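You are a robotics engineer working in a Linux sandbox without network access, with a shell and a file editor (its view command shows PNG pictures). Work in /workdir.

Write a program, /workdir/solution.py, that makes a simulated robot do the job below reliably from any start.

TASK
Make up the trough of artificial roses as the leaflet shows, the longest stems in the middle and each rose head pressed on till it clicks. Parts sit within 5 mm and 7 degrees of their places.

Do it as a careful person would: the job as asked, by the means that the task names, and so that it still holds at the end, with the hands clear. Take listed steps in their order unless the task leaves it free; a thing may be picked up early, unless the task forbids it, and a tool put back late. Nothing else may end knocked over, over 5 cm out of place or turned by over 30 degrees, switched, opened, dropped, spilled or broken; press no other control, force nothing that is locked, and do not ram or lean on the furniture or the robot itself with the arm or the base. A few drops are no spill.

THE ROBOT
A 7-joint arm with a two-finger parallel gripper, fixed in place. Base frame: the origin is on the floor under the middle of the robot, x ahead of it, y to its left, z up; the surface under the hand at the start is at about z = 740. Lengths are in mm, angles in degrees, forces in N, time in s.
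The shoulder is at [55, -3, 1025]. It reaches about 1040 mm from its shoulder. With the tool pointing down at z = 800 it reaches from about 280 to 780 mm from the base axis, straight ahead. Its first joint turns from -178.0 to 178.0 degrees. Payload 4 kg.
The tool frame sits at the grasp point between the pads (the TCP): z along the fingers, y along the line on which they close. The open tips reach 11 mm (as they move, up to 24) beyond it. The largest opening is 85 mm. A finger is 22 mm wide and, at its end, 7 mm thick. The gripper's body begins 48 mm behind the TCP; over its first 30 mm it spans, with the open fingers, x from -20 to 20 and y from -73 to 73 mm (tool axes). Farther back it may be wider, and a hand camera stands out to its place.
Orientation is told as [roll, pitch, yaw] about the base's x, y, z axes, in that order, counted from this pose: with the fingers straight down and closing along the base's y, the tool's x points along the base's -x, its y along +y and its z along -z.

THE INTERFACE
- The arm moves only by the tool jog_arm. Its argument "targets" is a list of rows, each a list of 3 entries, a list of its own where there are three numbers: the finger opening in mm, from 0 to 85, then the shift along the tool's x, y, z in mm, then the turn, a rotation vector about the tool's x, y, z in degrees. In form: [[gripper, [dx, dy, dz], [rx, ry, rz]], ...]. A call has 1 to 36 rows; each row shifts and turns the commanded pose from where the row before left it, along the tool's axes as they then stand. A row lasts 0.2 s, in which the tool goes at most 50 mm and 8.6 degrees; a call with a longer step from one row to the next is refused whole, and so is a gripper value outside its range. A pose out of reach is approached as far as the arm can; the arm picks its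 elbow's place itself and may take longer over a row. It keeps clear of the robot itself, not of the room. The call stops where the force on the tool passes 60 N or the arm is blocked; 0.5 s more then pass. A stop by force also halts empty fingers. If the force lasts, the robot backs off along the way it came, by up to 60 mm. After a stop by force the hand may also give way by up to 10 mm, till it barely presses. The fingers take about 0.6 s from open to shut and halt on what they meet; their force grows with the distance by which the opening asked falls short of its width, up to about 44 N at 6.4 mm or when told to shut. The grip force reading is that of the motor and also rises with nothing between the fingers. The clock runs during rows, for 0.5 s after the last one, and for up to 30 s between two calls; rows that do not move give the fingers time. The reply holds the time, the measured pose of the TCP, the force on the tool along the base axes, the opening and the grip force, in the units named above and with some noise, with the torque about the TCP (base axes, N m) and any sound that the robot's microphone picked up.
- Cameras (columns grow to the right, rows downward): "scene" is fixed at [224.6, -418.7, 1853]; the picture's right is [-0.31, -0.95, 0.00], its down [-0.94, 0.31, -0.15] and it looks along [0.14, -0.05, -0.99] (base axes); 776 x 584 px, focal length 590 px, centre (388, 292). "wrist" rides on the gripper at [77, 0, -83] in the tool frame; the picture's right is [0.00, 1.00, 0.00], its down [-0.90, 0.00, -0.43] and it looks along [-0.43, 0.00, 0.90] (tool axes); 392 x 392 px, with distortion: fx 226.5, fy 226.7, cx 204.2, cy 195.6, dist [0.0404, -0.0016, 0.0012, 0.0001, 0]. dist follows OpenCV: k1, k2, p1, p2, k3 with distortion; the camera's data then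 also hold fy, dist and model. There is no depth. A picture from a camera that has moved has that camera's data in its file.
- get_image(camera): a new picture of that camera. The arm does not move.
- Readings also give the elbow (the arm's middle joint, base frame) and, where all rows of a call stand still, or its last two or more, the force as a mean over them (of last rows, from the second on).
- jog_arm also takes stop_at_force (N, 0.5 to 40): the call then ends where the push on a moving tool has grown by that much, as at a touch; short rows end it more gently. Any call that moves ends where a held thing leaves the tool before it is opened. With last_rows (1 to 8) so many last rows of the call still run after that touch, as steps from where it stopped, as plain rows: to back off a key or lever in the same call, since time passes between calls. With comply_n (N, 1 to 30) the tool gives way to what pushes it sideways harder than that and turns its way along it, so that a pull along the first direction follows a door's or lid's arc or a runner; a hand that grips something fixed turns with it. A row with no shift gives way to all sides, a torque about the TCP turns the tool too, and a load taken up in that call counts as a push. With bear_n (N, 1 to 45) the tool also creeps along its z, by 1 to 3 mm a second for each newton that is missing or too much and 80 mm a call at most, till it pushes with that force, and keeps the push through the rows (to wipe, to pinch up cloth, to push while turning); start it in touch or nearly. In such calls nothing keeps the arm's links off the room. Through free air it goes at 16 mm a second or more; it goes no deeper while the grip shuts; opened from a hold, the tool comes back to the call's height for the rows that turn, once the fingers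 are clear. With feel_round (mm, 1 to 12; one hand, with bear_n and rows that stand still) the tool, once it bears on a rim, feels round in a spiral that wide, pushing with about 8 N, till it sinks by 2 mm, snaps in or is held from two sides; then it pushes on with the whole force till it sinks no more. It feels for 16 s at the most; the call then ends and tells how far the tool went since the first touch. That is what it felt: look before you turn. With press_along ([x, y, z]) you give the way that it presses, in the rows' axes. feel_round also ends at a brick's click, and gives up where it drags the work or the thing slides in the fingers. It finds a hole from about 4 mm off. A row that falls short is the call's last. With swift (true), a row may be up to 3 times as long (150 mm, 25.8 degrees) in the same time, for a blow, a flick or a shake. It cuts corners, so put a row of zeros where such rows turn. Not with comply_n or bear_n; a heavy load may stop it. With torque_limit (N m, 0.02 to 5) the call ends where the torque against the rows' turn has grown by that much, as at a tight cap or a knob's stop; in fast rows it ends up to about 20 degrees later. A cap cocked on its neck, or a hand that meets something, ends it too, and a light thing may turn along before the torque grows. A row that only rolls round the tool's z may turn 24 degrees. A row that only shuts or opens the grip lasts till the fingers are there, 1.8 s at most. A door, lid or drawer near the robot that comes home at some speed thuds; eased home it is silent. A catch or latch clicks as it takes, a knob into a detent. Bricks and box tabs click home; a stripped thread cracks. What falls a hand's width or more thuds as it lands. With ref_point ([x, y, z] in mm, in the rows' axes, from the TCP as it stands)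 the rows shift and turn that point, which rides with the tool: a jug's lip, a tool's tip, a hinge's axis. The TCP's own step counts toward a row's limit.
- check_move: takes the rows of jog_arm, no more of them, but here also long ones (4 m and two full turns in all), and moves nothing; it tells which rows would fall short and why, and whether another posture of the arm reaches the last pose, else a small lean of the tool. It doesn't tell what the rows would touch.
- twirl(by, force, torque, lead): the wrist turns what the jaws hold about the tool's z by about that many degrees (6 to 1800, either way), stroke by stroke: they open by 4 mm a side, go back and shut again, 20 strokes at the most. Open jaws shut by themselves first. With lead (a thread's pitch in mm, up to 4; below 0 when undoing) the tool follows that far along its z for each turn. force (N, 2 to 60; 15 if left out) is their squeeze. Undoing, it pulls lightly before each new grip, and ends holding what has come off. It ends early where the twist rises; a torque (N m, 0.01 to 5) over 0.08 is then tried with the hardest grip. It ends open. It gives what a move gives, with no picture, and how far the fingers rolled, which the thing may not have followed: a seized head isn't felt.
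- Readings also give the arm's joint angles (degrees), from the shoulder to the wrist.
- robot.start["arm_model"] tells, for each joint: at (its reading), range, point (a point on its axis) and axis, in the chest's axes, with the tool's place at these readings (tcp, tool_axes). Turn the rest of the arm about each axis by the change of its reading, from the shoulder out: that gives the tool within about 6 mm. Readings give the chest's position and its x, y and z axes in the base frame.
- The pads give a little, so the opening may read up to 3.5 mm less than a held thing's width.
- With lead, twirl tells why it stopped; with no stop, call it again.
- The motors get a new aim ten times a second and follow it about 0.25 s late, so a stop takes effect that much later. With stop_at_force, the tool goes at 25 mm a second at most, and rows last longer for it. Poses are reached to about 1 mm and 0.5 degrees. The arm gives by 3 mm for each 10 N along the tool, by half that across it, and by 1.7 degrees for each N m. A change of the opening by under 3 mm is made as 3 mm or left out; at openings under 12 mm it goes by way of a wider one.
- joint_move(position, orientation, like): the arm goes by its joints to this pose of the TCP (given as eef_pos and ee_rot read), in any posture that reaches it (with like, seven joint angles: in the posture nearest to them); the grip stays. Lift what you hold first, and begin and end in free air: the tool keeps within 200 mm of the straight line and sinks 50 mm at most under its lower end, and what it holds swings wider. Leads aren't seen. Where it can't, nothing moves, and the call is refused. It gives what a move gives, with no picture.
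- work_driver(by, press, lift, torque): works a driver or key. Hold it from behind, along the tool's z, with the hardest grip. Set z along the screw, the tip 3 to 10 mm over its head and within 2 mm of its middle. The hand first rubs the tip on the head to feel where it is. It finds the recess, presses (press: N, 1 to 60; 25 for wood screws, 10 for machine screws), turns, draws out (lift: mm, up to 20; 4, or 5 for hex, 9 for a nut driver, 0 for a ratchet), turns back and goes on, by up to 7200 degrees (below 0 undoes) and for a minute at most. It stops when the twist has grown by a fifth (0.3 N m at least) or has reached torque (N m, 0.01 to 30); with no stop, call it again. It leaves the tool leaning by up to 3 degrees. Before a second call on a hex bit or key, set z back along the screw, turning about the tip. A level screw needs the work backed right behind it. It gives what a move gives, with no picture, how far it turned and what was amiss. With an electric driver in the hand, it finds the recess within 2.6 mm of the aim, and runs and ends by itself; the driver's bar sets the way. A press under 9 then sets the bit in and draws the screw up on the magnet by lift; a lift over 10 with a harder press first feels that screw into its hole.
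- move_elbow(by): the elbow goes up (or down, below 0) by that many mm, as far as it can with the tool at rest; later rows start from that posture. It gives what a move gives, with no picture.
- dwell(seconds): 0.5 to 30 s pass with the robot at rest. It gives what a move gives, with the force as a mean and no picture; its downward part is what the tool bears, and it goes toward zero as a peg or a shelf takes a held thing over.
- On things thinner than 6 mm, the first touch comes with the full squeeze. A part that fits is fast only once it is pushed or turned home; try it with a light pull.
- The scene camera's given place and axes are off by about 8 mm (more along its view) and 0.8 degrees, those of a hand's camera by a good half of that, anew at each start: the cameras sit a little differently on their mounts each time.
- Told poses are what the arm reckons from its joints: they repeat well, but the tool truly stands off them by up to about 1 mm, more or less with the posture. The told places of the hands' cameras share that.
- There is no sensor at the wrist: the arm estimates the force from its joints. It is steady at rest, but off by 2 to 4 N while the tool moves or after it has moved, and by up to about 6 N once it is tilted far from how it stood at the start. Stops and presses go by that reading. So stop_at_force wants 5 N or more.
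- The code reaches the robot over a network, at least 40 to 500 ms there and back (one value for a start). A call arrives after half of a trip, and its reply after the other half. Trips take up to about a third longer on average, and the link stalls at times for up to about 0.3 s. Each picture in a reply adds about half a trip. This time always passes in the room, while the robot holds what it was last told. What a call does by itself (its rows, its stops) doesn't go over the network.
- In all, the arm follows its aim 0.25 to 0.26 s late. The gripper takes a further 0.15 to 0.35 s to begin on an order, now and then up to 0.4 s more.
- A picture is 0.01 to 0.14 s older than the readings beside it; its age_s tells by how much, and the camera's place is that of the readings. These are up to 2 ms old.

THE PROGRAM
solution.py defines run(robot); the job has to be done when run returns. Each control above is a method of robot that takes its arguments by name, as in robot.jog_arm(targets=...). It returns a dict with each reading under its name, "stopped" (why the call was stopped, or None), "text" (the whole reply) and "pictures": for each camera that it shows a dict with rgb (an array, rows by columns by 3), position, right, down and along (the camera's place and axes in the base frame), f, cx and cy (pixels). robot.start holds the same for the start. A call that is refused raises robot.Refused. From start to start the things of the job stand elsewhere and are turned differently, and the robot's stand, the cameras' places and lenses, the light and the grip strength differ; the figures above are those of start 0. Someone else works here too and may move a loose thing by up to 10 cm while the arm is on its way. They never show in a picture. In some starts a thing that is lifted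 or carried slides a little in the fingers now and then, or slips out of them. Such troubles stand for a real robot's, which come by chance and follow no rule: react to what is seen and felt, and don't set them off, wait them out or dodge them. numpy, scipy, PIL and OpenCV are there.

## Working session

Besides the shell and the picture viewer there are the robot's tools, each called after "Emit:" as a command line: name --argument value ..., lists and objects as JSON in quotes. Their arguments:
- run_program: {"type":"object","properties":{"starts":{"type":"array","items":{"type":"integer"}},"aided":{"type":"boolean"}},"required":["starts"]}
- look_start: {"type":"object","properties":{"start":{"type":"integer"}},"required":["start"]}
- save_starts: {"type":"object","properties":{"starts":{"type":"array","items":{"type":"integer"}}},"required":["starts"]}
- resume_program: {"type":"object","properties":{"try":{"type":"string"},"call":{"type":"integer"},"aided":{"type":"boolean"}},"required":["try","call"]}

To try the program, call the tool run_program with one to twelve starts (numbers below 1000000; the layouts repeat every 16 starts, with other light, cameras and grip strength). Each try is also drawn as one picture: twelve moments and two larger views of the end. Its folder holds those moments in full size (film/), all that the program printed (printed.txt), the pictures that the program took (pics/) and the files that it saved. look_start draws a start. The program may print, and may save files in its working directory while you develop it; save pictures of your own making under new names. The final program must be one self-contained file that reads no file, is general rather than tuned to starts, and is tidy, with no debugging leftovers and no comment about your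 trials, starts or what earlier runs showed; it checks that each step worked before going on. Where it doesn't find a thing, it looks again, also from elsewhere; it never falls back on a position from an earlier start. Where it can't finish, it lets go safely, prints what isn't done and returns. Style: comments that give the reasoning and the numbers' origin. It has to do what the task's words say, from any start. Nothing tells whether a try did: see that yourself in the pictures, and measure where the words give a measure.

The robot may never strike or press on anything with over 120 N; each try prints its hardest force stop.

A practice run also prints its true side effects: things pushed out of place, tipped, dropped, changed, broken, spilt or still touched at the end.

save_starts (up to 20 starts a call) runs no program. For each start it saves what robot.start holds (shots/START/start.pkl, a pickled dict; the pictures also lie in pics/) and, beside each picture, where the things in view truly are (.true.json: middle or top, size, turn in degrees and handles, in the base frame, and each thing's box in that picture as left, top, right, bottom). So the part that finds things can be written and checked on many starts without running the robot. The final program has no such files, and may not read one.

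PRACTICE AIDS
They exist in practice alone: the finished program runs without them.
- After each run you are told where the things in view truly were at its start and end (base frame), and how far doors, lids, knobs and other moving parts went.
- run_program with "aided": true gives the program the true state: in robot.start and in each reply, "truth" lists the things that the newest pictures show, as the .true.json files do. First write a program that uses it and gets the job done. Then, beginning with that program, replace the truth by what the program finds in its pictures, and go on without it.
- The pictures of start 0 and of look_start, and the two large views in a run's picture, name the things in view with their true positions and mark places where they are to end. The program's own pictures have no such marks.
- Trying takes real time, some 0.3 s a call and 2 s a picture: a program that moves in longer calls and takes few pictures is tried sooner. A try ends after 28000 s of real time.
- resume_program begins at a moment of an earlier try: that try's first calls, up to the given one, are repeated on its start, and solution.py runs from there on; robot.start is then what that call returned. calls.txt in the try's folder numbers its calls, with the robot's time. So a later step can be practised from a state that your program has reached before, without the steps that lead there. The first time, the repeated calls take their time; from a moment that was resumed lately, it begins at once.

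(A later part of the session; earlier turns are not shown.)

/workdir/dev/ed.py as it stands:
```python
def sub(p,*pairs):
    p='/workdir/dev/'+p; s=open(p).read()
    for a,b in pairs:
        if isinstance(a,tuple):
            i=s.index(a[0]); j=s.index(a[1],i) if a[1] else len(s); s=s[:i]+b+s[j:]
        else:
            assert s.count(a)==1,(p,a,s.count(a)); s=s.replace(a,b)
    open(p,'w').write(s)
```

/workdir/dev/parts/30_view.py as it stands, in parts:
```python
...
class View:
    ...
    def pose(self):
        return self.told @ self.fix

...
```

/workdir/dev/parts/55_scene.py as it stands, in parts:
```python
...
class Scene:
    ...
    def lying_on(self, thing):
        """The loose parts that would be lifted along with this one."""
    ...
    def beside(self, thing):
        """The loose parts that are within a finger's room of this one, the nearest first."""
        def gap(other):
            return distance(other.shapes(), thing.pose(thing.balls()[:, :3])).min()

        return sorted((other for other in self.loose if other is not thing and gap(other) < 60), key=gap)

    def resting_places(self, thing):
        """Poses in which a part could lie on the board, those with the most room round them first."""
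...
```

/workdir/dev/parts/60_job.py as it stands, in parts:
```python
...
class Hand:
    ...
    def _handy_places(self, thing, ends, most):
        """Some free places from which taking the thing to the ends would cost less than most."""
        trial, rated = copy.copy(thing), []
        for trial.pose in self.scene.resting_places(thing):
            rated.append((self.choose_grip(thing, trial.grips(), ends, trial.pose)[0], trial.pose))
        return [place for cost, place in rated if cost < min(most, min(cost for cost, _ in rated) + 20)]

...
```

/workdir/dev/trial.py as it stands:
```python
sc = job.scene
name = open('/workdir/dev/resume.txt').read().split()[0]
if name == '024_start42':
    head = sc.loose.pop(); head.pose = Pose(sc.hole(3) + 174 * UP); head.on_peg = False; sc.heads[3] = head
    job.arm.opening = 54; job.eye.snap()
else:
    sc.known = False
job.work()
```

```bash
cd /workdir; cat dev/parts/60_job.py
```

```text
# ---------------------------------------------------------------------------------------------
# Taking, carrying and letting go
# ---------------------------------------------------------------------------------------------
RISE = 50                                       # grips are reached from this far above
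CLEAR = 45                                      # and left by going back this far along the fingers


def way_up(R):
    """The steepest direction that stays between the pads."""
    return unit(UP - R[..., 2:, 1] * R[..., 1])


def raised(poses, heights=(0, 5, 10)):
    """Where a thing may be let go over these poses, so that the fingers keep off what is under it."""
    return [pose.shifted(height * UP) for height in heights for pose in poses]


class Hand:
    def __init__(self, arm, eye, scene):
        self.arm, self.eye, self.scene = arm, eye, scene
        self.held = None
        self.in_hand = None                     # the held thing's pose in the tool frame
        self.origin = self.gripped = None       # its pose and its in_hand as the fingers closed

    def _rate(self, tools, shapes, opening, width):
        """Costs of tool poses at which the fingers work between opening and width; inf if ruled out."""
        arm, p, R = self.arm, np.array([tool.p for tool in tools]), np.array([tool.R for tool in tools])
        up, back = way_up(R), -R[..., 2]
        ease = np.min([arm.ease(p + way, R) for way in (0, RISE * up, CLEAR * back)], axis=0)
        room = np.where(ease > -4, np.inf, -1)  # as a last resort, right up to the limit
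        for way, gap in [(0, width)] + [(way, opening) for way in (0, 12 * up, 28 * up, RISE * up, CLEAR * back)]:
            left = room > 0.5
            if left.any():
                room[left] = np.minimum(room[left], arm.clearance((p + way)[left], R[left], shapes, gap))
        costs = 4 * (10 - room).clip(0) + 30 * (2.5 - room).clip(0) + 1.5 * (14 - ease).clip(0) + 60 * (-ease).clip(0)
        return np.where(room > 0.5, costs, np.inf)

    def choose_end(self, thing, in_hand, ends):
        """The best of the thing's possible end poses for this grip, or the first of equals: (cost, pose)."""
        tools = [end @ in_hand.inverse() for end in ends]
        costs = self._rate(tools, self.scene.shapes(thing), thing.WIDTH + 10, thing.WIDTH)
        return costs.min(), ends[costs.argmin()]

    def choose_grip(self, thing, grips, ends, pose=None):
        """The best grip that also suits one of the end poses: (cost, grip, opening).

        With pose, the thing is thought to be there.
        """
        tools = [(pose or thing.pose) @ grip for grip, _ in grips]
        shapes, choices = self.scene.shapes(thing), []
        for narrow, opening in enumerate(thing.OPENINGS):
            costs = self._rate(tools, shapes, opening, thing.WIDTH)
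            choices += [(cost + own + 12 * narrow, grip, opening) for cost, (grip, own) in zip(costs, grips)]
        best = (np.inf, None, OPEN)
        for cost, grip, opening in sorted(choices, key=lambda choice: choice[0])[:15 if pose else 100]:
            if cost >= best[0]:
                break
            cost += self.choose_end(thing, grip.inverse(), ends)[0]
            if cost < best[0]:
                best = (cost, grip, opening)
        return best

    def take(self, name, ends):
        """Picks up the handiest loose part of that name, gripped so that it can go to one of the ends.

        A part that is awkward to grip is first laid down at a better place, and so is one that lies on it
        or leaves the fingers no room.
        """
        scene = self.scene
        for shifts_left in (3, 2, 1, 0):
            things = [thing for thing in scene.loose if thing.name == name]
            in_the_way = [thing for thing in things if scene.trough.under(thing.pose(thing.balls()[:, :3]))]
            rated = [(self.choose_grip(thing, thing.grips(), ends)[0], thing) for thing in in_the_way or things]
            cost, thing = min(rated, key=lambda pair: min(pair[0], 500) + 100 * len(scene.lying_on(pair[1])))
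            if isinstance(thing, Head) and thing.pose.z[2] < -0.9:      # it is turned over toward its x
                thing.pose = min(spins(thing.pose.p, -UP), key=lambda pose: self.choose_grip(thing, thing.holds(), [pose], pose)[0])
            plans = [(other, scene.resting_places(other), np.inf) for other in scene.lying_on(thing)]
            if cost > 75:
                plans.append((thing, self._handy_places(thing, ends, cost - 25), cost - 30))
            if cost == np.inf:
                plans += [(other, scene.resting_places(other), np.inf) for other in scene.beside(thing)[:2]]
            plans = [(part, places) for part, places, most in plans
                     if places and self.choose_grip(part, part.holds(), raised(places))[0] < most]
            if not (plans and shifts_left):
                break
            part, places = plans[0]
            self.pick(part, part.holds, raised(places))
            scene.loose.append(self.lay(places))
        return self.pick(thing, thing.grips, ends)

    def _handy_places(self, thing, ends, most):
        """Some free places from which taking the thing to the ends would cost less than most."""
        trial, rated = copy.copy(thing), []
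        for trial.pose in self.scene.resting_places(thing):
            rated.append((self.choose_grip(thing, trial.grips(), ends, trial.pose)[0], trial.pose))
        return [place for cost, place in rated if cost < min(most, min(cost for cost, _ in rated) + 20)]

    def pick(self, thing, grips, ends):
        """Measures a loose part, takes it by the best that the function grips offers, and lifts it."""
        arm, scene = self.arm, self.scene
        views = scene.locate(thing)
        _, grip, opening = self.choose_grip(thing, grips(), ends)
        if grip is None:
            raise Setback(f"the {thing.name} can't be reached")
        tool = thing.pose @ grip
        up = way_up(tool.R)
        arm.grip(opening)
        arm.travel(tool.shifted(RISE * up), scene.roomy())
        # The arm's error differs by a millimetre between postures, so this picture counts most.
        scene.measure(thing, views + 3 * [self.eye.snap()])
        tool = thing.pose @ grip
        arm.line(tool.shifted(RISE * up))
        if arm.line(tool, 5, stop_at_force=7):
            arm.line(tool.shifted(RISE * up))
            raise Setback(f"the hand met something on its way to the {thing.name}")
        arm.grip(0)
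        if not self._fills(thing):
            arm.grip(opening)
            arm.line(tool.shifted(RISE * up))
            raise Setback(f"the fingers did not close on the {thing.name}")
        scene.loose.remove(thing)
        self.held, self.origin, self.gripped = thing, thing.pose, grip.inverse()
        thing.on_peg = False
        self._hold(self.gripped)
        if arm.line(tool.shifted(40 * up), 10):
            raise Setback(f"the {thing.name} did not come up")
        return thing

    def _fills(self, thing):
        """Whether the opening fits the thing; the pads give 3.5, and a block held aslant reads wider."""
        return -4 < self.arm.gap - thing.WIDTH < 6

    def _hold(self, in_hand):
        balls = self.held.balls()
        self.in_hand, self.arm.load = in_hand, np.c_[in_hand(balls[:, :3]), balls[:, 3]]

    def sight(self, target, marks, end):
        """Two pictures of the target's marks from beside the pose end, which also gauge the held thing.

        With the hand turned as it will be there, the arm's own errors are the same, and drop out.
        """
        arm, scene, thing = self.arm, self.scene, self.held
        shapes, screens = scene.roomy(), scene.shapes(target)
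        greens = shapes_of(t for t in scene.loose + scene.placed if isinstance(t, (Block, Stem)) and t is not target)
        greens += target.shapes()[1:]           # a stem's leaves
        ends = [end.shifted(reach * heading(a)) for reach in (55, 80) for a in range(0, 360, 30)]
        costs = []
        for pose in ends:
            thing.pose, tool = pose, pose @ self.in_hand.inverse()
            view, p, R = self.eye.foresee(tool), tool.p[None], tool.R[None]
            unseen = ~view.shows(view.project(marks)) | hidden(marks, view.pose.p, screens + thing.shapes())
            # Green on green gives no edges: follow the lines of sight on beyond the points.
            past = [points + 12 * unit(points - view.pose.p) for points in (marks, thing.tips())]
            muddled = sum(hidden(points, 2 * points - view.pose.p, greens, 300).mean() for points in past)
            free = arm.ease(p, R)[0] > 1 and arm.clearance(p, R, shapes, load=arm.load)[0] > 10
            costs.append(3 * unseen.mean() + 3 * muddled + norm(pose.p - end.p) / 200 if free else np.inf)
        sides = [self.eye.foresee(pose @ self.in_hand.inverse()).pose.p - marks.mean(axis=0) for pose in ends]
        pairs = [(costs[i] + 1.1 * costs[j] - min(angle(level(sides[i]), level(sides[j])), 70) / 35, i, j)
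                 for i, j in itertools.permutations(range(len(ends)), 2)]
        cost, *chosen = min(pairs)
        if cost == np.inf:
            raise Setback(f"there is no room beside the {target.name}")
        views = []
        for k in chosen:
            arm.travel(ends[k] @ self.in_hand.inverse(), shapes)
            views.append(self.eye.snap())
            self.gauge(views[-1])
        return views

    def gauge(self, view, screens=()):
        """Measures how the thing sits now.

        A shift along the camera's line of sight does not show. So each measure starts from the
        grip, and expects what happens there: the thing slides the way it hangs, now or as it was
        lifted, and a block that has met something turns between the pads.
        """
        thing, tool, view = self.held, view.tool, copy.copy(view)
        thing.screens, view.screens = list(screens), []
        up = way_up(tool.R)
        hang = Pose(tool.p, axes(up, np.cross(tool.y, up)))
        across = 0.7 + 2.5 * norm(level(tool.R @ self.gripped.R @ self.origin.R[2]))
        best = (0.3, tool @ self.in_hand)
        for pivot, slide in itertools.product(thing.PIVOTS, (0, 8)):
            thing.pose = (tool.nudged((0, 0, 0, 0, pivot, 0)) @ self.gripped).shifted(-slide * up)
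            agreed = fit(thing, [view], (12, 8, 5, 3, 3, 2), (across, 0.7, 4, 0.7, 0.4 * len(thing.PIVOTS), 0.7), hang)
            if agreed > best[0] + 0.05:
                best = (agreed, thing.pose)
            if agreed > 0.55:
                break
        thing.pose = best[1]
        self._hold(tool.inverse() @ thing.pose)
        return best[0]

    def suppose(self, offset):
        """After a miss: takes the thing to sit that far off along the pads, where pictures tell least."""
        self._hold(self.in_hand.shifted(offset * unit(np.cross(EY, self.arm.aim.R[2]))))

    def lower(self, path, force=7):
        """Takes the held thing through the poses of a path until it bears; gives the height that is left."""
        arm, tools = self.arm, [pose @ self.in_hand.inverse() for pose in path]
        arm.travel(tools[0].shifted(8 * UP), self.scene.shapes())
        self.eye.snap()                         # for where the tool truly is, to half a millimetre
        arm.line(tools[0])
        rows = [row for a, b in zip(tools, tools[1:]) for row in a.steps_to(b, 3, 1.5) + [b, b]]
        arm.follow(rows, stop_at_force=force)
        if not self._fills(self.held):
            raise Setback(f"the {self.held.name} has slipped out")
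        return (arm.pose.p - tools[-1].p)[2]

    def back_off(self, height):
        self.arm.line(self.arm.aim.shifted(height * UP), 10)

    def lay(self, places):
        """Sets the held thing down at the best of these poses."""
        cost, end = self.choose_end(self.held, self.in_hand, raised(places))
        if cost == np.inf:
            raise Setback(f"there is no place for the {self.held.name}")
        self.lower([end.shifted(25 * UP), end])
        thing = self.release()
        thing.pose = min(places, key=lambda place: norm(place.p - end.p) + norm(place.turn_to(end)))
        thing.surface = self.scene.surface(end.p)
        return thing

    def put_back(self):
        """Sets down what is still held: where it came from, or else on a free place."""
        if self.held:
            self.arm.grip(0)
        for back in (True, False):
            if self.held and self._fills(self.held):
                with contextlib.suppress(Setback):
                    self.lay([self.origin] if back else self.scene.resting_places(self.held))
        self.held = self.arm.load = None
        self.arm.grip(OPEN)

    def release(self):
        """Opens and lifts the hand clear; gives the thing."""
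        arm, thing = self.arm, self.held
        thing.pose, self.held, arm.load = arm.pose @ self.in_hand, None, None
        arm.grip(thing.WIDTH + 10)
        arm.follow([arm.aim])
        arm.line(arm.aim.shifted(-CLEAR * arm.aim.z), 10)
        return thing


# ---------------------------------------------------------------------------------------------
# The job
# ---------------------------------------------------------------------------------------------
def spins(place, z=UP):
    """Poses at a place for a round thing, turned every way."""
    return [Pose(place, axes(z, heading(a))) for a in range(0, 360, 15)]


class Job:
    def __init__(self, robot):
        self.arm = Arm(robot)
        self.eye = Eye(robot, self.arm)
        self.scene = Scene(self.arm, self.eye)
        self.hand = Hand(self.arm, self.eye, self.scene)
        self.plumb = set()                      # the holes whose finished roses have been checked

    def seat_block(self, bay):
        scene, hand, trough = self.scene, self.hand, self.scene.trough

        def ends():
            return raised(scene.seats(bay), (10, 14, 18))    # the fingers have to stay over the rim

        block = hand.take(Block.name, ends())
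        for _ in range(3):
            end = hand.choose_end(block, hand.in_hand, ends())[1]
            views = hand.sight(trough, trough.landmarks(bay), end.shifted(65 * UP))
            before = trough.pose
            scene.track_trough(bay, views)
            end = trough.pose @ before.inverse() @ end
            # Sliding the trough takes 5 N. A block that catches turns in the fingers, which only a picture tells.
            hand.lower(trough.way_in(bay, end), force=14)
            hand.gauge(self.eye.snap(), trough.shapes())
            if trough.pose.local(block.corners() - 50 * block.pose.z)[:, 2].max() < -4:
                break
            hand.back_off(50)
        else:
            raise Setback("the block does not go into its bay")
        hand.release()
        block.pose, scene.blocks[bay] = max(scene.seats(bay), key=lambda seat: seat.x @ end.x), block
        scene.confirm(block)

    def plant_stem(self, hole):
        scene, hand, trough = self.scene, self.hand, self.scene.trough
        stem = hand.take(STEMS[hole], spins(scene.hole(hole)))
        for offset in (0, 4, -4, 8, -8):        # a hole catches the foot from 3.5 off
            end = hand.choose_end(stem, hand.in_hand, spins(scene.hole(hole)))[1]
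            scene.track_trough(hole // 3, hand.sight(trough, trough.landmarks(hole // 3), end.shifted(60 * UP)))
            hand.suppose(offset)
            end = Pose(scene.hole(hole), axes(UP, end.x))
            if hand.lower([end.shifted(40 * UP), end]) < 15:
                break
            hand.back_off(30)
        else:
            raise Setback("the stem does not go into its hole")
        hand.release()
        stem.pose, scene.stems[hole] = end, stem
        try:
            scene.measure_lean(hole)
        except Setback:
            scene.forget(stem)
            raise

    def press_head(self, hole):
        arm, scene, hand, stem = self.arm, self.scene, self.hand, self.scene.stems[hole]
        head = hand.take(HEADS[hole], spins(stem.top - Head.SOCKET * UP))
        for offset in (0, 3, -3, 5, -5):
            end = hand.choose_end(head, hand.in_hand, spins(stem.top - Head.SOCKET * UP))[1]
            marks = stem.pose([6 * heading(a) + (stem.length - z) * UP for a in range(0, 360, 90) for z in (4, 20)])
            scene.measure_lean(hole, hand.sight(stem, marks, end.shifted(32 * UP)))
            hand.suppose(offset)
            end = Pose(stem.top - Head.SOCKET * stem.pose.z, axes(stem.pose.z, end.x))
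            arm.sounds = ""
            if 3 < hand.lower([end.shifted(16 * end.z), end.shifted(-4 * end.z)]) < 9:
                break
            hand.back_off(20)
        else:
            raise Setback("the head does not go onto its stem")
        # A stem has 2 degrees of play in its hole. It is set plumb, so that the push runs along it.
        stem.pose = Pose(scene.hole(hole), axes(UP, stem.pose.x))
        end = Pose(stem.top - Head.SOCKET * UP, axes(UP, end.x))
        tool = end @ hand.in_hand.inverse()

        def push(height):
            arm.line(Pose(level(tool.p) + height * UP, tool.R), 1)

        # The arm yields, so each step adds some 3 N. The click takes about 20 N, and from 45 N the
        # head would slide in the fingers. It is 2 mm from home at the touch.
        touch = arm.pose.p[2]
        for depth in np.arange(7, 45, 2.5):
            push(touch - depth)
            if "snap" in arm.sounds or arm.force[2] > 36 or arm.pose.p[2] < touch - 6:
                break
        push(arm.pose.p[2] + 0.3)
        if "snap" not in arm.sounds:
            raise Setback("the head does not click")
        hand.release()
        head.pose, scene.heads[hole] = end, head
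        scene.confirm(head)

    def set_plumb(self, hole):
        """A jolt may have swung a rose by up to 6 mm. Then the fingers close round it, without gripping."""
        arm, scene, hand, stem, head = self.arm, self.scene, self.hand, self.scene.stems[hole], self.scene.heads[hole]
        for tries_left in (2, 1, 0):
            scene.measure_lean(hole)
            head.pose = stem.pose.nudged((0, 0, stem.length - Head.SOCKET, 0, 0, 0))
            plumb = Pose(scene.hole(hole) + (stem.length - Head.SOCKET) * UP)
            astray = level(head.pose((0, 0, 22)) - plumb.p)
            if norm(astray) < (3.3 if tries_left else 5):
                self.plumb.add(hole)
                return
            grips = [(grip, cost + 2 * min(angle(grip.y, astray), angle(grip.y, -astray))) for grip, cost in head.holds()]
            _, grip, opening = hand.choose_grip(head, grips, [plumb], plumb)
            if grip is None or not tries_left:
                continue
            tool = plumb @ grip
            arm.grip(opening)
            arm.travel(tool.shifted(RISE * way_up(tool.R)), scene.roomy())
            self.eye.snap()
            if not arm.line(tool, 5, stop_at_force=7):
                arm.grip(head.WIDTH + 3)
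                arm.follow([arm.aim] * 4)
                arm.grip(opening)
            arm.line(tool.shifted(-CLEAR * tool.z), 10)
        raise Setback(f"the {head.name} stands {norm(astray):.1f} mm out of plumb")

    def steps(self):
        """What is left to do, in the leaflet's order: the steps, their places and what they are about."""
        scene, holes = self.scene, (0, 5, 1, 4, 2, 3)
        return ([(self.seat_block, bay, Block.name) for bay in (0, 1) if bay not in scene.blocks]
                + [(self.plant_stem, hole, STEMS[hole]) for hole in holes if hole not in scene.stems]
                + [(self.press_head, hole, HEADS[hole]) for hole in holes if hole not in scene.heads]
                + [(self.set_plumb, hole, f"the check of rose {hole + 1}") for hole in range(6) if hole not in self.plumb])

    def work(self):
        """Gives up after six setbacks in a row that no further part in its place has made good."""
        scene, setbacks, fewest = self.scene, 0, len(self.steps())
        while self.steps() and setbacks < 6:
            try:
                if not scene.known:
                    scene.survey()
                step, place, _ = self.steps()[0]
                step(place)
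                if len(self.steps()) < fewest:
                    setbacks, fewest = 0, len(self.steps())
            except Setback as setback:
                print(f"Setback: {setback}.")
                setbacks, scene.known = setbacks + 1, False
                self.hand.put_back()
        with contextlib.suppress(Setback):
            scene.withdraw()
        left = [name for _, _, name in self.steps()]
        print(f"Not done: {', '.join(left)}." if left else "The trough is made up.")


def run(robot):
    Job(robot).work()
```

```bash
cd /workdir; cat dev/parts/55_scene.py
```

```text
# ---------------------------------------------------------------------------------------------
# What stands where
# ---------------------------------------------------------------------------------------------
TABLE = 740.0                                   # the first guess; the trough's rim then tells
# The leaflet's picture, along the trough: the stem in each hole, and the head on that stem.
STEMS = ("short stem", "medium stem", "long stem", "long stem", "medium stem", "short stem")
HEADS = tuple(f"{colour} rose head" for colour in ("yellow", "pink", "white", "white", "pink", "yellow"))
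KIT = (Block.name,) * 2 + STEMS + HEADS


class Scene:
    """The model of the table, and the looks that keep it true."""

    def __init__(self, arm, eye):
        self.arm, self.eye = arm, eye
        self.table, self.board, self.trough, self.known = TABLE, None, None, False
        self.fixed, self.clutter, self.berth = [], [], []
        self.loose = []                         # parts that still lie about
        self.blocks, self.stems, self.heads = {}, {}, {}    # parts in their places, by bay or hole

    @property
    def placed(self):
        return [*self.blocks.values(), *self.stems.values(), *self.heads.values()]

    def shapes(self, *without):
        things = [thing for thing in [self.trough] + self.loose + self.placed if thing not in without]
        return self.fixed + self.clutter + shapes_of(things)

    def roomy(self):
        """The shapes for long moves: these also stay above all low things, seen or not."""
        return self.shapes() + self.berth + [Slab(self.floor)]

    @property
    def floor(self):
        return self.table + 60

    def missing(self, kind):
        """The names of the kit's parts of a kind that are neither loose nor placed."""
        names = [name for name in KIT if kind in name]
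        for thing in self.loose + self.placed:
            if thing.name in names:
                names.remove(thing.name)
        return names

    def seats(self, bay):
        """A block's two poses in a bay."""
        return [self.trough.pose.nudged((Trough.BAYS[bay], 0, 25 - Trough.DEPTH, 0, 0, flip)) for flip in (0, 180)]

    def hole(self, number):
        """The bottom of a hole in the moss, counted along the trough."""
        return self.trough.pose((Trough.BAYS[number // 3] + Block.HOLES[number % 3], 0, 50 - Trough.DEPTH - Block.HOLE_DEPTH))

    def hole_floor(self, place):
        """The height of a standing stem's foot: in the moss, or else in a rack."""
        return self.table + (33 if self.trough.under(place) else 13)

    def surface(self, place):
        """The height of the board under a place, or else of the table."""
        return self.table + 9 * (self.board.distance(level(place) + self.board.pose.p[2] * UP) < 0)

    def lying_on(self, thing):
        """The loose parts that would be lifted along with this one."""
        def depth(lower, upper):
            balls = lower.balls()
            lifted = lower.pose(balls[:, :3]) + np.array([6, 12, 20])[:, None, None] * UP
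            return np.maximum(balls[:, 3] - distance(upper.shapes(), lifted), 0).sum()

        return [other for other in self.loose if other is not thing and other.pose.z[2] < 0.9
                and depth(thing, other) > depth(other, thing) + 5]

    def beside(self, thing):
        """The loose parts that are within a finger's room of this one, the nearest first."""
        def gap(other):
            return distance(other.shapes(), thing.pose(thing.balls()[:, :3])).min()

        return sorted((other for other in self.loose if other is not thing and gap(other) < 60), key=gap)

    def resting_places(self, thing):
        """Poses in which a part could lie on the board, those with the most room round them first."""
        balls, others, places = thing.balls(), self.shapes(thing)[2:], []
        spots = self.board.pose(grid(np.arange(-240, 241, 30), np.arange(-140, 141, 20), [4.5]).reshape(-1, 1, 3))
        for yaw in range(0, 360, 30):
            R = turn(UP, yaw) @ thing.lying()
            body = balls[:, :3] @ R.T
            origins = spots - level(body.mean(axis=0)) + (1 - (body[:, 2] - balls[:, 3]).min()) * UP
            room = (distance(others, origins + body) - balls[:, 3]).min(axis=1)
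            room[self.board.distance(level(origins + body) + self.board.pose.p[2] * UP).max(axis=1) > 0] = 0
            for _ in range(3):
                k = room.argmax()
                places.append((room[k], Pose(origins[k, 0], R)))
                room[norm(spots[:, 0] - spots[k, 0]) < 50] = 0
        return [pose for room, pose in sorted(places, key=lambda place: -place[0]) if room > 10]

    # ---- single things
    def measure(self, thing, views, guesses=()):
        """Fits a thing to the pictures, from its pose or a better guess. What stands in the trough moves with it."""
        before, screens, fits = thing.pose, self.shapes(thing), []
        for start in (before, *guesses):
            trial = copy.copy(thing)
            trial.pose, trial.screens = start, screens
            fits.append((trial.refine(views), trial))
        agreed, best = max(fits, key=lambda entry: entry[0])
        if agreed < 0.5:
            raise Setback(f"the {thing.name} is not where it was")
        vars(thing).update(vars(best))
        if thing is self.trough:
            for part in self.placed:
                part.pose = thing.pose @ before.inverse() @ part.pose
        return agreed

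    def track_trough(self, bay, views):
        """Measures the trough in these pictures if they show the bay, and else looks at it."""
        marks = self.trough.landmarks(bay)
        if np.mean([view.shows(view.project(marks)) for view in views]) > 0.6:
            with contextlib.suppress(Setback):
                return self.measure(self.trough, views)
        return self.measure(self.trough, self.eye.around(2, marks, 300, (15, 30), self.roomy(), screens=self.shapes(self.trough)))

    def inspect(self, thing, earlier=()):
        """Two more pictures of a thing from close by."""
        wishes = dict(screens=self.shapes(thing), axis=None if isinstance(thing, Block) else thing.pose.z)
        return self.eye.around(2, thing.landmarks(), *thing.LOOK, self.roomy(), earlier, **wishes)

    def locate(self, thing, views=()):
        """Measures a loose part, from more sides if need be; gives the pictures."""
        for _ in range(3):
            views = self.inspect(thing, views)
            with contextlib.suppress(Setback):
                self.measure(thing, views)
                return views
        raise Setback(f"the {thing.name} is not where it was")

    def measure_lean(self, hole, views=()):
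        """Measures how the stem in a hole leans, in these pictures or with more."""
        stem = self.stems[hole]
        for attempt in range(3):
            if attempt or not views:
                views = self.inspect(stem, views)
            with contextlib.suppress(Setback):
                self.measure(self.trough, views)
            trial = copy.copy(stem)
            trial.screens = self.shapes(stem)
            if trial.refine_lean(views, self.hole(hole)) > 0.55:
                stem.pose = trial.pose
                return
        raise Setback(f"the {stem.name} does not show in its place")

    def confirm(self, thing):
        """Checks that a block or head is in its place, from elsewhere too if need be; else it no longer counts as placed."""
        views = []
        for _ in range(2):
            if self._shows_bloom(thing, views) if isinstance(thing, Head) else self._shows_block(thing, views):
                return
        self.forget(thing)
        raise Setback(f"the {thing.name} does not show in its place")

    def _shows_block(self, block, views):
        views[:] = self.inspect(block, views)
        with contextlib.suppress(Setback):
            self.measure(self.trough, views)
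        trial = copy.copy(block)
        trial.screens = self.shapes(block)
        return trial.refine(views) > 0.45 and norm(trial.pose.p - block.pose.p) < 3.5 and angle(trial.pose.z, UP) < 6

    def _shows_bloom(self, head, views):
        """From above, its colour has to hide the stem; white shows as no colour."""
        view = self.eye.look(head.pose((0, 0, 28)), 260, (0, 12), self.roomy() + [Slab(self.table + 290)], views)
        views.append(view)
        disc = head.pose([radius * heading(a) + 28 * UP for radius in (0, 4, 8, 12) for a in range(0, 360, 15)])
        bloom = view.unmasked() & ~view.mask("any") if head.colour == "white" else view.mask(head.colour)
        return view.at(bloom, view.project(disc)).mean() > 0.8

    def forget(self, thing):
        self.blocks, self.stems, self.heads = ({place: part for place, part in parts.items() if part is not thing}
                                               for parts in (self.blocks, self.stems, self.heads))

    # ---- the whole table
    def withdraw(self):
        """Takes the hand up and back, clear of everything."""
        arm = self.arm
        out = unit(level(arm.aim.p - arm.shoulder))
        for radius, height in itertools.product((480, 420, 540), (370, 410)):
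            p = level(arm.shoulder) + radius * out + (self.table + height) * UP
            goal = Pose(p, arm.with_roll(p, -UP, np.clip(arm.roll(arm.aim.p, arm.aim.R), -140, 140)))
            if arm.travel(goal, self.shapes() + self.berth if self.trough else [Slab(arm.aim.p[2] - 40)], must=False):
                return
        raise Setback("there is no way up")

    def _find_trough(self, high):
        """Looks over the table, ahead first and then farther to either side."""
        out = unit(level((self.trough.pose.p if self.trough else self.arm.aim.p) - self.arm.shoulder))
        for swing in (0, -40, 40, -80, 80, -20, 20, -120, 120):
            way = turn(UP, swing) @ out
            aim = level(self.arm.shoulder) + 580 * way + self.table * UP
            for _ in range(3):
                view = self.eye.look(aim, 520, (10, 20), high, toward=UP - 0.25 * way, roll=0 if swing else None)
                trough, aim = Trough.find(view, self.table + 55)
                if trough:
                    return trough, view
                if aim is None:
                    break
        raise Setback("the trough is not to be seen")

    def survey(self):
        """Finds everything anew, except the parts that are in their places."""
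        self.withdraw()
        high = [Slab(self.table + 300)]         # nothing on the table is taller, the leaflet included
        trough, first = self._find_trough(high)
        ground = Pose(level(trough.pose.p) + self.table * UP, trough.pose.R)
        # Right, middle and left, with the hand turned three ways for the calibration; never twice alike.
        toward = ground.R @ (0, -0.3, 1) + level(self.arm.rng.uniform(-0.15, 0.15, 3))
        triples = [self.eye.triple(ground((u, v, 0)), 500, (12, 22), high, toward=toward, roll=roll)
                   for u, v, roll in ((240, 90, 90), (0, 40, 0), (-240, 20, -90))]
        views = [first] + sum(triples, [])
        if self.trough is None:
            if self.eye.calibrate(views, trough) < 0.6:
                raise Setback("the camera could not be calibrated")
            self.trough, self.table = trough, trough.pose.p[2] - 55
        else:
            self.loose = []
            # Roses may hide its ends.
            self.measure(self.trough, views, [trough.pose.shifted(along * trough.pose.x) for along in range(-30, 31, 15)])
        ground = Pose(level(self.trough.pose.p) + self.table * UP, self.trough.pose.R)
        views = [first] + [triple[0] for triple in triples]
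        self.board = board = find_board(views, ground)
        points, colours = map(np.concatenate, zip(*map(relief, triples)))
        self.fixed = [Slab(self.table), board]
        self._find_clutter(points[colours != "green"], [board])
        low = [Slab(self.table + 205)] + self.berth + shapes_of(self.placed)
        self._find_blocks(views, ground, low)
        views += self._find_stems(views, ground, low)
        self.fixed += find_racks(views, board)
        self._find_clutter(points[colours != "green"], [board] + shapes_of(self.loose))
        self._find_heads(points, colours, ground, low)
        self._find_clutter(points[colours != "green"], [board] + shapes_of(self.loose))
        self._adopt()
        if self.missing(""):
            raise Setback(f"the pictures lack: {', '.join(self.missing(''))}")
        self.known = True

    def _adopt(self):
        """Blocks and stems that have turned up in their places count as placed."""
        def claim(parts, place, name, pose, near):
            for thing in self.loose:
                if thing.name == name and norm(thing.pose.p - pose.p) < near and angle(thing.pose.z, UP) < 5:
                    parts[place] = thing
                    self.loose.remove(thing)

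        for bay in (0, 1):
            claim(self.blocks, bay, Block.name, self.seats(bay)[0], 5)
        for hole, name in enumerate(STEMS):
            claim(self.stems, hole, name, Pose(self.hole(hole)), 6)

    def _find_clutter(self, points, known):
        """Whatever stands up beside the board and the other known shapes."""
        points = points[(points[:, 2] > self.table + 15) & (points[:, 2] < self.table + 300)]
        points = points[np.minimum(distance(known, points), self.board.distance(level(points) + self.table * UP)) > 14]
        points = 6.0 * np.unique(np.rint(points / 6), axis=0)
        # A surface gives a point some 20 neighbours; mismatches along a straight edge give few.
        core = points[cKDTree(points).query_ball_point(points, 16, return_length=True) > 12]
        points = points[Cloud(core, 14).distance(points) < 0]

        def columns(tops):
            return np.vstack([level(tops[tops[:, 2] > z]) + z * UP for z in np.arange(self.table, self.table + 300, 8)])

        # The pictures don't show all of a tall thing, so long moves take it for 300 high.
        tall = level(points[points[:, 2] > self.table + 120]) + (self.table + 300) * UP
        self.clutter = [Cloud(np.vstack([points, columns(points)]), 4)]
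        self.berth = [Cloud(columns(np.vstack([points, tall])), 20)]

    def _find_blocks(self, views, ground, low):
        """A block lies on the board or the table, unless it has dropped into or onto the trough."""
        views = list(views)
        for u in (-150, 150, 0, None):
            self.loose = []
            for height, others in ((30, [self.trough]), (42, []), (80, [])):
                if self.missing("block"):
                    self.loose += Block.find(views, ground, height, shapes_of(others + self.loose + self.placed))
            if not self.missing("block") or u is None:
                return
            views.append(self.eye.look(ground((u, 0, 0)), 450, (15, 30), low, views))

    def _find_stems(self, overview, ground, low):
        """Stems are thin, so they get pictures from closer by and from the side; gives those."""
        others, views = list(self.loose), []
        solids = shapes_of([self.trough, *others, *self.blocks.values(), *self.heads.values()])
        traces = Stem.traces(Witnesses(overview, "stem", self.table + 55), self.table, solids)
        for hole, stem in self.stems.items():
            if hole not in self.heads and not np.any(Rod(stem.pose((0, 0, 60)), stem.top, 15).distance(traces) < 0):
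                self.forget(stem)
        known = list(self.stems.values())
        traces = traces[distance(solids + shapes_of(known), traces) > 12]
        for count in (4, 2, 2, 2):
            if not self.missing("stem"):
                break
            traces = traces[distance(self.berth, traces) > 10]      # the leaflet has green in it, too
            aim = crowd_middle(traces, 230) if len(traces) > 20 else ground.p
            views = self.eye.around(count, aim, 380, (30, 42), low, views)
            found, traces = Stem.find(overview[2:] + views, self.table, self.hole_floor, solids, known, self.arm.rng)
            self.loose = others + found
        return views

    def _find_heads(self, points, colours, ground, low):
        """The overview tells roughly where the heads are; closer pictures show each of them."""
        def unexplained(points, colours, known):
            keep = (np.abs(points[:, 2] - self.table - 70) < 55) & ~np.isin(colours, ("green", "wood")) & (norm(points - ground.p) < 700)
            keep[keep] = distance(known, points[keep]) > 14
            return points[keep], colours[keep]

        known = self.shapes()[2:]
        rough = [middle for middle, _ in lumps(unexplained(points, colours, known)[0], 45)] or [ground.p]
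        for roll in (90, 0, -90):
            if not self.missing("head"):
                return
            more = relief(self.eye.triple(crowd_middle(rough, 200), 340, (0, 12), low, roll=roll))
            points, colours = np.vstack([points, more[0]]), np.r_[colours, more[1]]
            for head in Head.find(*unexplained(*more, known), self.table + 9):
                if distance(shapes_of(self.loose) + known, head.pose((0, 0, 30))) > 12 and head.name in self.missing("head"):
                    self.loose.append(head)
        # Heads that have fallen, or touch each other, take a look from all round.
        tried = self.fixed[2:]
        for _ in range(5):
            left = unexplained(points, colours, tried + shapes_of([self.trough] + self.loose + self.placed))[0]
            left = left[left[:, 2] > self.table + 34]       # over the bare pegs
            middle = next((middle for middle, alone in lumps(left, 35) if alone or self.surface(middle) > self.table), None)
            if middle is None or not self.missing("head"):
                return
            head = Head(Pose(level(middle) + self.surface(middle) * UP), "white", self.surface(middle))
            try:
                views = self.eye.around(2, middle, 230, (25, 40), self.roomy(), screens=self.shapes())
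                self.locate(head, views)
                head.tell_colour(views)
                self.loose.append(head)
            except Setback:
                tried.append(Cloud([middle], 20))
```

```bash
cd /workdir; sed -n '/^class Head/,$p' dev/parts/50_things.py
```

```text
class Head:
    """A rose head. Its pose is the mouth of its socket, with z toward the bloom."""

    HEIGHT, WIDTH, OPENINGS = 44, 44, (62, 54)
    BLUR, PIVOTS = 0.5, (0,)
    SOCKET = 11                                 # how much of a stem it takes in
    # How it may rest, by its tilt and the mouth's height over the surface: on its peg, which is 14
    # thick, or else on the calyx, on both calyx and bloom, on the bloom's side, or upside down.
    RESTS = ((0, 16), (0, 0), (57, 5.5), (90, 22), (180, 44))
    BLOOM = np.array([15 * heading(a) + z * UP for a in range(0, 360, 45) for z in (27, 36)])

    def __init__(self, pose, colour, surface):
        self.pose, self.colour, self.surface, self.screens = pose, colour, surface, []
        self.on_peg = pose.p[2] > surface + 8

    @property
    def name(self):
        return f"{self.colour} rose head"

    @property
    def LOOK(self):
        return 230, (56, 64) if self.pose.z[2] > 0.9 else (25, 40, 55)

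    def shapes(self):
        return [Drum(self.pose, 15, self.HEIGHT, self.WIDTH / 2 + 0.5), Drum(self.pose, 0, 15, 7)]

    def balls(self):
        bloom = [(*(14 * heading(a) + z * UP), 8.5) for a in range(0, 360, 30) for z in (24, 36)]
        return np.array(bloom + [(0, 0, 6, 6.5), (0, 0, 16, 9), (0, 0, 35, 9)])

    def edges(self, view, reach):
        """The outline of the green calyx and of the peg under it: both have less blue than the board."""
        sight = unit(self.pose.local(view.pose.p))
        side = unit(np.cross(sight, UP))
        # The bloom hides what lies above the line that grazes it, 21 out and 24 up.
        highest = min(10, 22 - 21 * sight[2] / max(norm(level(sight)), 0.01))
        rows = [[z * UP + s * (7 if z < 0 else 6 + 0.06 * z) * side, UP, s * side]
                for z in np.arange(-14 if self.on_peg else 1, highest, 2) for s in (-1, 1) if z != 0]
        if not self.on_peg:
            rim = [turn(UP, a) @ unit(level(sight)) * np.sign(sight[2]) for a in range(-45, 46, 15)]
            rows += [[5.3 * out + 0.8 * UP, np.cross(UP, out), out - UP] for out in rim]
        outline = np.moveaxis(np.reshape(rows, (-1, 3, 3)), 1, 0)
        points = self.pose(outline[0])
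        here, normal = view.normals(points, outline[1] @ self.pose.R.T, outline[2] @ self.pose.R.T)
        bare = ~view.at(view.mask("any" if self.on_peg else "green"), here + (reach + 3) * normal, True)
        bare &= ~hidden(points, view.pose.p, view.screens + self.screens)
        image = view.rgb[..., 1] - view.rgb[..., 2] if self.on_peg else view.greenness.clip(0)
        return [Edges(view, self.pose, image, outline[:, bare], reach, 0.006)]

    def landmarks(self):
        return self.pose([(0, 0, z - 12 * self.on_peg) for z in (0, 8, 16)])

    def tips(self):
        return self.pose([(x, y, 0) for x, y in ((-9, 0), (9, 0), (0, -9), (0, 9))])

    def search(self, views, rests):
        """Moves it by up to 20 mm and lets it rest in one of these ways, so that calyx and bloom show best."""
        calyx = grid((-3, 0, 3), (-3, 0, 3), (2, 6, 10, 14)).reshape(-1, 3)
        peg = grid((-3, 3), (-3, 3), (-4, -8, -12)).reshape(-1, 3)
        middles = level(self.pose((0, 0, 30))) + grid(*[np.arange(-20, 21, 2)] * 2, [self.surface]).reshape(-1, 1, 3)
        # From outside, white petals are as light as the table.
        petals = [view.mask("pink") | view.mask("yellow") | (view.rgb.min(axis=2) > 0.8) for view in views]
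        found = []
        for tilt, height in rests:
            on_peg = (tilt, height) == self.RESTS[0]
            for yaw in range(0, 360, 10) if tilt % 180 else [0]:
                R = turn(UP, yaw) @ turn(EY, tilt)
                origins = middles + height * UP - level(30 * R[:, 2])
                pose, scores = Pose(origins[len(origins) // 2, 0], R), -norm(middles - middles.mean(axis=0))[:, 0] / 3
                for view, coloured in zip(views, petals):
                    def shown(mask, points):
                        return view.at(mask, view.project(origins + points @ R.T)).sum(axis=1)

                    seen = calyx[~hidden(pose(calyx), view.pose.p, self.screens + [Drum(pose, 20, 44, 19)])]
                    side = unit(np.cross(pose.local(view.pose.p), UP))
                    beside = np.array([z * UP + s * side for z in (2, 6, 10) for s in (-9.5, 9.5)])
                    scores += 1.5 * shown(view.mask("green"), seen) - 0.5 * len(seen) - 6 * shown(view.mask("green"), beside)
                    scores += shown(coloured, self.BLOOM) / 2 + on_peg * shown(view.mask("wood"), peg)
                found.append((scores.max(), Pose(origins[scores.argmax(), 0], R), on_peg))
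        _, self.pose, self.on_peg = max(found, key=lambda entry: entry[0])

    def refine(self, views):
        """Fits it to the pictures: on its peg if it was there, or else however it may have come to rest."""
        start = self.pose
        for rests in [self.RESTS[:1], self.RESTS] if self.on_peg else [self.RESTS]:
            self.pose = start
            self.search(views, rests)
            give = (8, 8, 0.001 if self.on_peg else 1, 0.001, 0.001, 10 if abs(self.pose.z[2]) < 0.9 else 0.001)
            fit(self, views, (4, 3, 3, 2), give, Pose(self.pose((0, 0, 8))))
            green = any(view.at(view.mask("green"), view.project(self.pose((0, 0, 4)))) for view in views)
            agreed = agreement_from_two_sides(self, views, 12) if green else 0      # else it is a bare peg
            if agreed > 0.5:
                break
        return agreed

    def grips(self):
        """Grips and their costs. The lean lets the camera see the calyx under the bloom."""
        if self.pose.z[2] > 0.9:
            return [(grip_at((0, 0, 32), spin, lean, 5), abs(lean - 25)) for spin in range(0, 360, 15) for lean in (18, 25)]
        return [(grip, cost + 0.5 * angle(grip.z, -UP)) for grip, cost in grips_across(self, [32], (25, 35, 45, 55), (16, 12, 8))]

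    def holds(self):
        """Grips that do for shifting it."""
        if self.pose.z[2] > 0.9:
            return [(grip_at((0, 0, 32), spin, lean, 5), lean / 3) for spin in range(0, 360, 15) for lean in (0, 20, 40)]
        return either_way(self, grips_across(self, (33, 27), range(40, 141, 20), (16, 10, 5)))

    def lying(self):
        """Its axes at rest on a level top: just as it is, unless that is upside down."""
        return self.pose.R if self.pose.z[2] > -0.9 else axes(EX, UP)

    def tell_colour(self, views):
        shares = {colour: np.mean([view.at(view.mask(colour), view.project(self.pose(self.BLOOM))) for view in views])
                  for colour in ("pink", "yellow")}
        self.colour = max(shares, key=shares.get) if max(shares.values()) > 0.3 else "white"

    @classmethod
    def find(cls, points, colours, board_top):
        """Heads on their pegs, among relief points that nothing else explains: lumps that stand alone."""
        heads = []
        for middle, alone in lumps(points, 45):
            inside = colours[(norm(level(points - middle)) < 20) & (np.abs(points[:, 2] - middle[2]) < 25)]
            # Half of a bloom's points lie 50 over the board on a peg, but only 33 without.
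            if len(inside) > 20 and alone and middle[2] > board_top + 41:
                colour = next((name for name in ("pink", "yellow") if np.mean(inside == name) > 0.3), "white")
                heads.append(cls(Pose((*middle[:2], board_top + cls.RESTS[0][1])), colour, board_top))
        return heads


def lumps(points, least):
    """Crowds of points as wide as a bloom, in that many cells of 4 mm: their middles, and whether they stand alone."""
    spots = cells = points[np.unique(np.rint(points / 4), axis=0, return_index=True)[1]]
    while len(spots):
        crowd = cKDTree(spots).query_ball_point(spots, 26, return_length=True)
        if crowd.max() < least:
            return
        middle = densest = spots[crowd.argmax()]
        for _ in range(4):
            lump = spots[norm(spots - middle) < 34]
            middle = np.r_[cv2.minEnclosingCircle(np.float32(lump[:, :2]))[0], np.median(lump[:, 2])]
        yield middle, np.count_nonzero(np.abs(norm(level(cells - middle)) - 40) < 6) < 0.25 * len(lump)
        spots = spots[(norm(level(spots - middle)) > 34) & (norm(spots - densest) > 5)]
```

```bash
cd /workdir; python3 - <<'E'
import sys; sys.path.insert(0,'/workdir/dev')
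from ed import sub
sub('parts/50_things.py',
("""        found = []
        for tilt, height in rests:
            on_peg = (tilt, height) == self.RESTS[0]
            for yaw in range(0, 360, 10) if tilt % 180 else [0]:
""","""        found, spin = [], np.degrees(np.arctan2(-self.pose.y[0], self.pose.y[1]))
        for tilt, height in rests:
            on_peg = (tilt, height) == self.RESTS[0]
            for yaw in range(0, 360, 10) if tilt % 180 else [spin]:
"""))
sub('parts/60_job.py',
("""            plans = [(other, scene.resting_places(other), np.inf) for other in scene.lying_on(thing)]
            if cost > 75:
                plans.append((thing, self._handy_places(thing, ends, cost - 25), cost - 30))
            if cost == np.inf:
                plans += [(other, scene.resting_places(other), np.inf) for other in scene.beside(thing)[:2]]
""","""            # What could be shifted, where to, and up to which cost that pays.
            plans = [(other, scene.resting_places(other), np.inf) for other in scene.lying_on(thing)]
            if cost == np.inf and isinstance(thing, Head):
                plans += [(other, scene.resting_places(other), 75) for other in scene.beside(thing, 25)[:2]]
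            if cost > 75:
                plans.append((thing, self._handy_places(thing, ends, cost - 25), cost - 30))
            if cost == np.inf:
                plans += [(other, scene.resting_places(other), np.inf) for other in scene.beside(thing, 60)[:2]]
"""))
sub('parts/55_scene.py',
('''    def beside(self, thing):
        """The loose parts that are within a finger's room of this one, the nearest first."""''',
'''    def beside(self, thing, within):
        """The loose parts that are so near this one, the nearest first."""'''),
("if other is not thing and gap(other) < 60)","if other is not thing and gap(other) < within)"))
E
mv dev/trial.py dev/trial_work.py; dev/build.sh; cat dev/debug.py
```

```text
2391 solution.py


# ---- development hooks
import pickle, time, traceback, os
LOG = []; NOTES = []; _snap = Eye.snap; _run = run; TRUTH = {}; CALLS = [0]; TRACK = []
def note(*a):
    NOTES.append(f"[{CALLS[0]}|p{len(LOG) - 1}] " + " ".join(str(x) for x in a))
class Counted:
    def __init__(self, robot):
        self.robot, self.start, self.Refused = robot, robot.start, robot.Refused
    def __getattr__(self, name):
        def call(**kw):
            reply = getattr(self.robot, name)(**kw); CALLS[0] += 1
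            TRACK.append((CALLS[0], name, reply.get('truth'), {k: reply.get(k) for k in ('clock', 'eef_pos', 'ee_rot', 'opening', 'force', 'grip_force', 'wrist_torque', 'joint angles')}))
            if name == 'get_image': TRUTH['pic'] = reply
            elif reply['stopped'] or 'heard' in reply['text'] or name not in ('jog_arm', 'move_elbow'):
                note(name, reply['stopped'], np.round(reply['force']), reply['eef_pos'], reply['opening'], [l for l in reply['text'].splitlines() if l.startswith('heard')])
            return reply
        return call
def snap(self):
    view = _snap(self); reply = TRUTH['pic']
    LOG.append(dict(pic=reply["pictures"]["wrist"], reply={k: v for k, v in self.arm.reply.items() if k != 'pictures'},
                    truth=reply.get('truth'), fix=(self.fix.p, self.fix.R), grey=self.grey))
    view.n = len(LOG) - 1
    return view
Eye.snap = snap
def centre_of(th):
    return th.pose((0, 0, th.length / 2 if isinstance(th, Stem) else 22 if isinstance(th, Head) else -23 if isinstance(th, Trough) else 0))
def versus(th, truth=None):
    T = [t for t in truth or TRUTH.get('pic', {}).get('truth') or [] if th.name.split()[-1] in t['name']]
    if not T: return f"{th.name} {centre_of(th).round(1)} t{angle(th.pose.z, UP):.1f}"
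    t = min(T, key=lambda t: norm(centre_of(th) - t['centre']))
    return f"{th.name}{'' if th.name in t['name'] else '!!' + t['name']} err{(centre_of(th) - t['centre']).round(1)} t{angle(th.pose.z, UP):.1f}/{t['tilt']}"
def state(things):
    return [(type(t).__name__, t.pose.p, t.pose.R, getattr(t, 'length', getattr(t, 'colour', None))) for t in things]
FITS = []
_measure = Scene.measure
def measure(self, thing, views, *a, **k):
    before = thing.pose
    FITS.append(dict(views=[v.n for v in views], before=state([thing]), scene=state([self.trough] + self.loose + self.placed)))
    try:
        q = _measure(self, thing, views, *a, **k)
    except Setback:
        note('measure FAILED', len(FITS) - 1, [v.n for v in views], versus(thing)); raise
    FITS[-1]['after'] = state([thing])
    note('measure', len(FITS) - 1, [v.n for v in views], versus(thing), f'q{q:.2f} moved {norm(thing.pose.p - before.p):.1f}')
    return q
Scene.measure = measure
_survey = Scene.survey
def survey(self):
    try:
        _survey(self)
    finally:
        surveyed(self)
def surveyed(self):
    if not self.clutter: return
    truth = {(t['name'], *t['centre']): t for l in LOG[-25:] for t in l['truth'] or []}
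    note('survey table', round(self.table, 1), 'missing', self.missing(''), *['\n    ' + versus(t, list(truth.values())) for t in [self.trough] + self.loose])
    FITS.append(dict(survey=state([self.trough] + self.loose + self.placed), clutter=self.clutter[0].points, fixed=[(b.pose.p, b.pose.R, b.half) for b in self.fixed[1:]]))
Scene.survey = survey
_gauge = Hand.gauge
def gauge(self, view, *a):
    before = self.in_hand
    FITS.append(dict(views=[view.n], in_hand=(before.p, before.R), held=state([self.held]), scene=state([self.scene.trough] + self.scene.loose + self.scene.placed)))
    q = _gauge(self, view, *a)
    d = self.in_hand @ before.inverse()
    note('gauge', len(FITS) - 1, versus(self.held), f'q{q:.2f}', 'tip moved', (self.in_hand.p - before.p).round(1), Pose().turn_to(d).round(1))
    return q
Hand.gauge = gauge
_lower = Hand.lower
def lower(self, end, *a, **k):
    left = _lower(self, end, *a, **k); note('lower left', round(left, 1), 'force', self.arm.force.round(1)); return left
Hand.lower = lower
_choose = Hand.choose_grip
def choose_grip(self, thing, grips, ends, pose=None):
    t = time.process_time(); r = _choose(self, thing, grips, ends, pose)
    if pose is None: note('grip', thing.name, np.round(r[0]), r[1] and (r[1].p.round(), round(angle(r[1].z, -UP))), r[2:], f'{time.process_time() - t:.1f}s')
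    return r
Hand.choose_grip = choose_grip
def checkpoint(name):
    inner = getattr(Job, name)
    def step(self, place):
        sc = self.scene
        note('=====', name, place, 'clock', self.arm.reply['clock'])
        SAVES[CALLS[0]] = dict(step=(name, place), table=sc.table, trough=state([sc.trough]), loose=state(sc.loose), fix=(self.eye.fix.p, self.eye.fix.R), grey=self.eye.grey,
            placed=[{k: state([v])[0] for k, v in d.items()} for d in (sc.blocks, sc.stems, sc.heads)], clutter=sc.clutter[0].points, berth=sc.berth[0].points,
            fixed=[(b.pose.p, b.pose.R, b.half) for b in sc.fixed[1:]], opening=self.arm.opening)
        return inner(self, place)
    step.__name__ = name
    setattr(Job, name, step)
_lean = Scene.measure_lean
def lean(self, hole, views=()):
    n = len(LOG); stem = self.stems[hole]
    try: _lean(self, hole, views)
    finally:
        top = stem.pose((0, 0, stem.length + 11))
        note('lean', hole, [v.n for v in views], '+%d' % (len(LOG) - n), versus(stem), 'off', level(top - self.hole(hole)).round(1)[:2],
             [(np.subtract(t['centre'], top)).round(1)[:2].tolist() for t in LOG[-1]['truth'] or [] if 'head' in t['name'] and norm(np.subtract(t['centre'], top)) < 15])
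Scene.measure_lean = lean
_confirm = Scene._shows_block
def confirm(self, thing, views, *a, **k):
    t = copy.copy(thing); q = _confirm(self, thing, views); t.screens = self.shapes(thing)
    note('confirm', [v.n for v in views], versus(thing), q, 'q%.2f' % t.refine(views), 'off', (t.pose.p - thing.pose.p).round(1)); return q
Scene._shows_block = confirm
_bloom = Scene._shows_bloom
def bloom(self, head, views):
    q = _bloom(self, head, views); note('bloom', [v.n for v in views], versus(head), q); return q
Scene._shows_bloom = bloom
_print = print
def print(*a):
    note('PRINT', *a); _print(*a)
def thing_of(s):
    k, p, R, x = s; P = Pose(p, R)
    return Trough(P) if k == 'Trough' else Block(P) if k == 'Block' else Stem(P, x) if k == 'Stem' else Head(P, x, 749.0)
def resumed(robot):
    name, call = open('/workdir/dev/resume.txt').read().split()
    old = pickle.load(open(f'/workdir/runs/{name}/log.pkl', 'rb')); S = old['saves'][int(call)]
    robot.start = {**old['start'], **robot.start, 'arm_model': old['start']['arm_model']}; CALLS[0] = int(call)
    job = Job(robot); sc = job.scene
    job.eye.fix, job.eye.grey = Pose(*S['fix']), S['grey']; job.arm.mount = NOMINAL_MOUNT @ job.eye.fix; job.arm.opening = S['opening']
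    sc.table, sc.trough, sc.loose, sc.known = S['table'], thing_of(S['trough'][0]), [thing_of(x) for x in S['loose']], True
    sc.blocks, sc.stems, sc.heads = [{k: thing_of(v) for k, v in d.items()} for d in S['placed']]
    sc.clutter, sc.berth = [Cloud(S['clutter'], 4)], [Cloud(S['berth'], 20)]
    sc.fixed = [Slab(sc.table)] + [Box(Pose(p, R), 2 * h) for p, R, h in S['fixed']]; sc.board = sc.fixed[1]
    if os.path.exists('/workdir/dev/trial.py'):
        exec(open('/workdir/dev/trial.py').read(), globals() | dict(job=job))
    else:
        job.work()
SAVES = {}
for _n in ('seat_block', 'plant_stem', 'press_head', 'set_plumb'): checkpoint(_n)
def run(robot):
    t = time.process_time(); w = time.time()
    try:
        robot = Counted(robot)
        resumed(robot) if robot.start['clock'] > 0 else _run(robot)
    except Exception:
        print('CRASH', traceback.format_exc()[-420:])
    pickle.dump(dict(log=LOG, start=robot.start, fits=FITS, saves=SAVES, track=TRACK), open('log.pkl', 'wb'))
    open('notes.txt', 'w').write('\n'.join(NOTES) + '\n')
    print('pics', len(LOG), 'calls', CALLS[0], 'cpu', round(time.process_time() - t), 'wall', round(time.time() - w), 'clock', LOG and LOG[-1]['reply']['clock'])
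```

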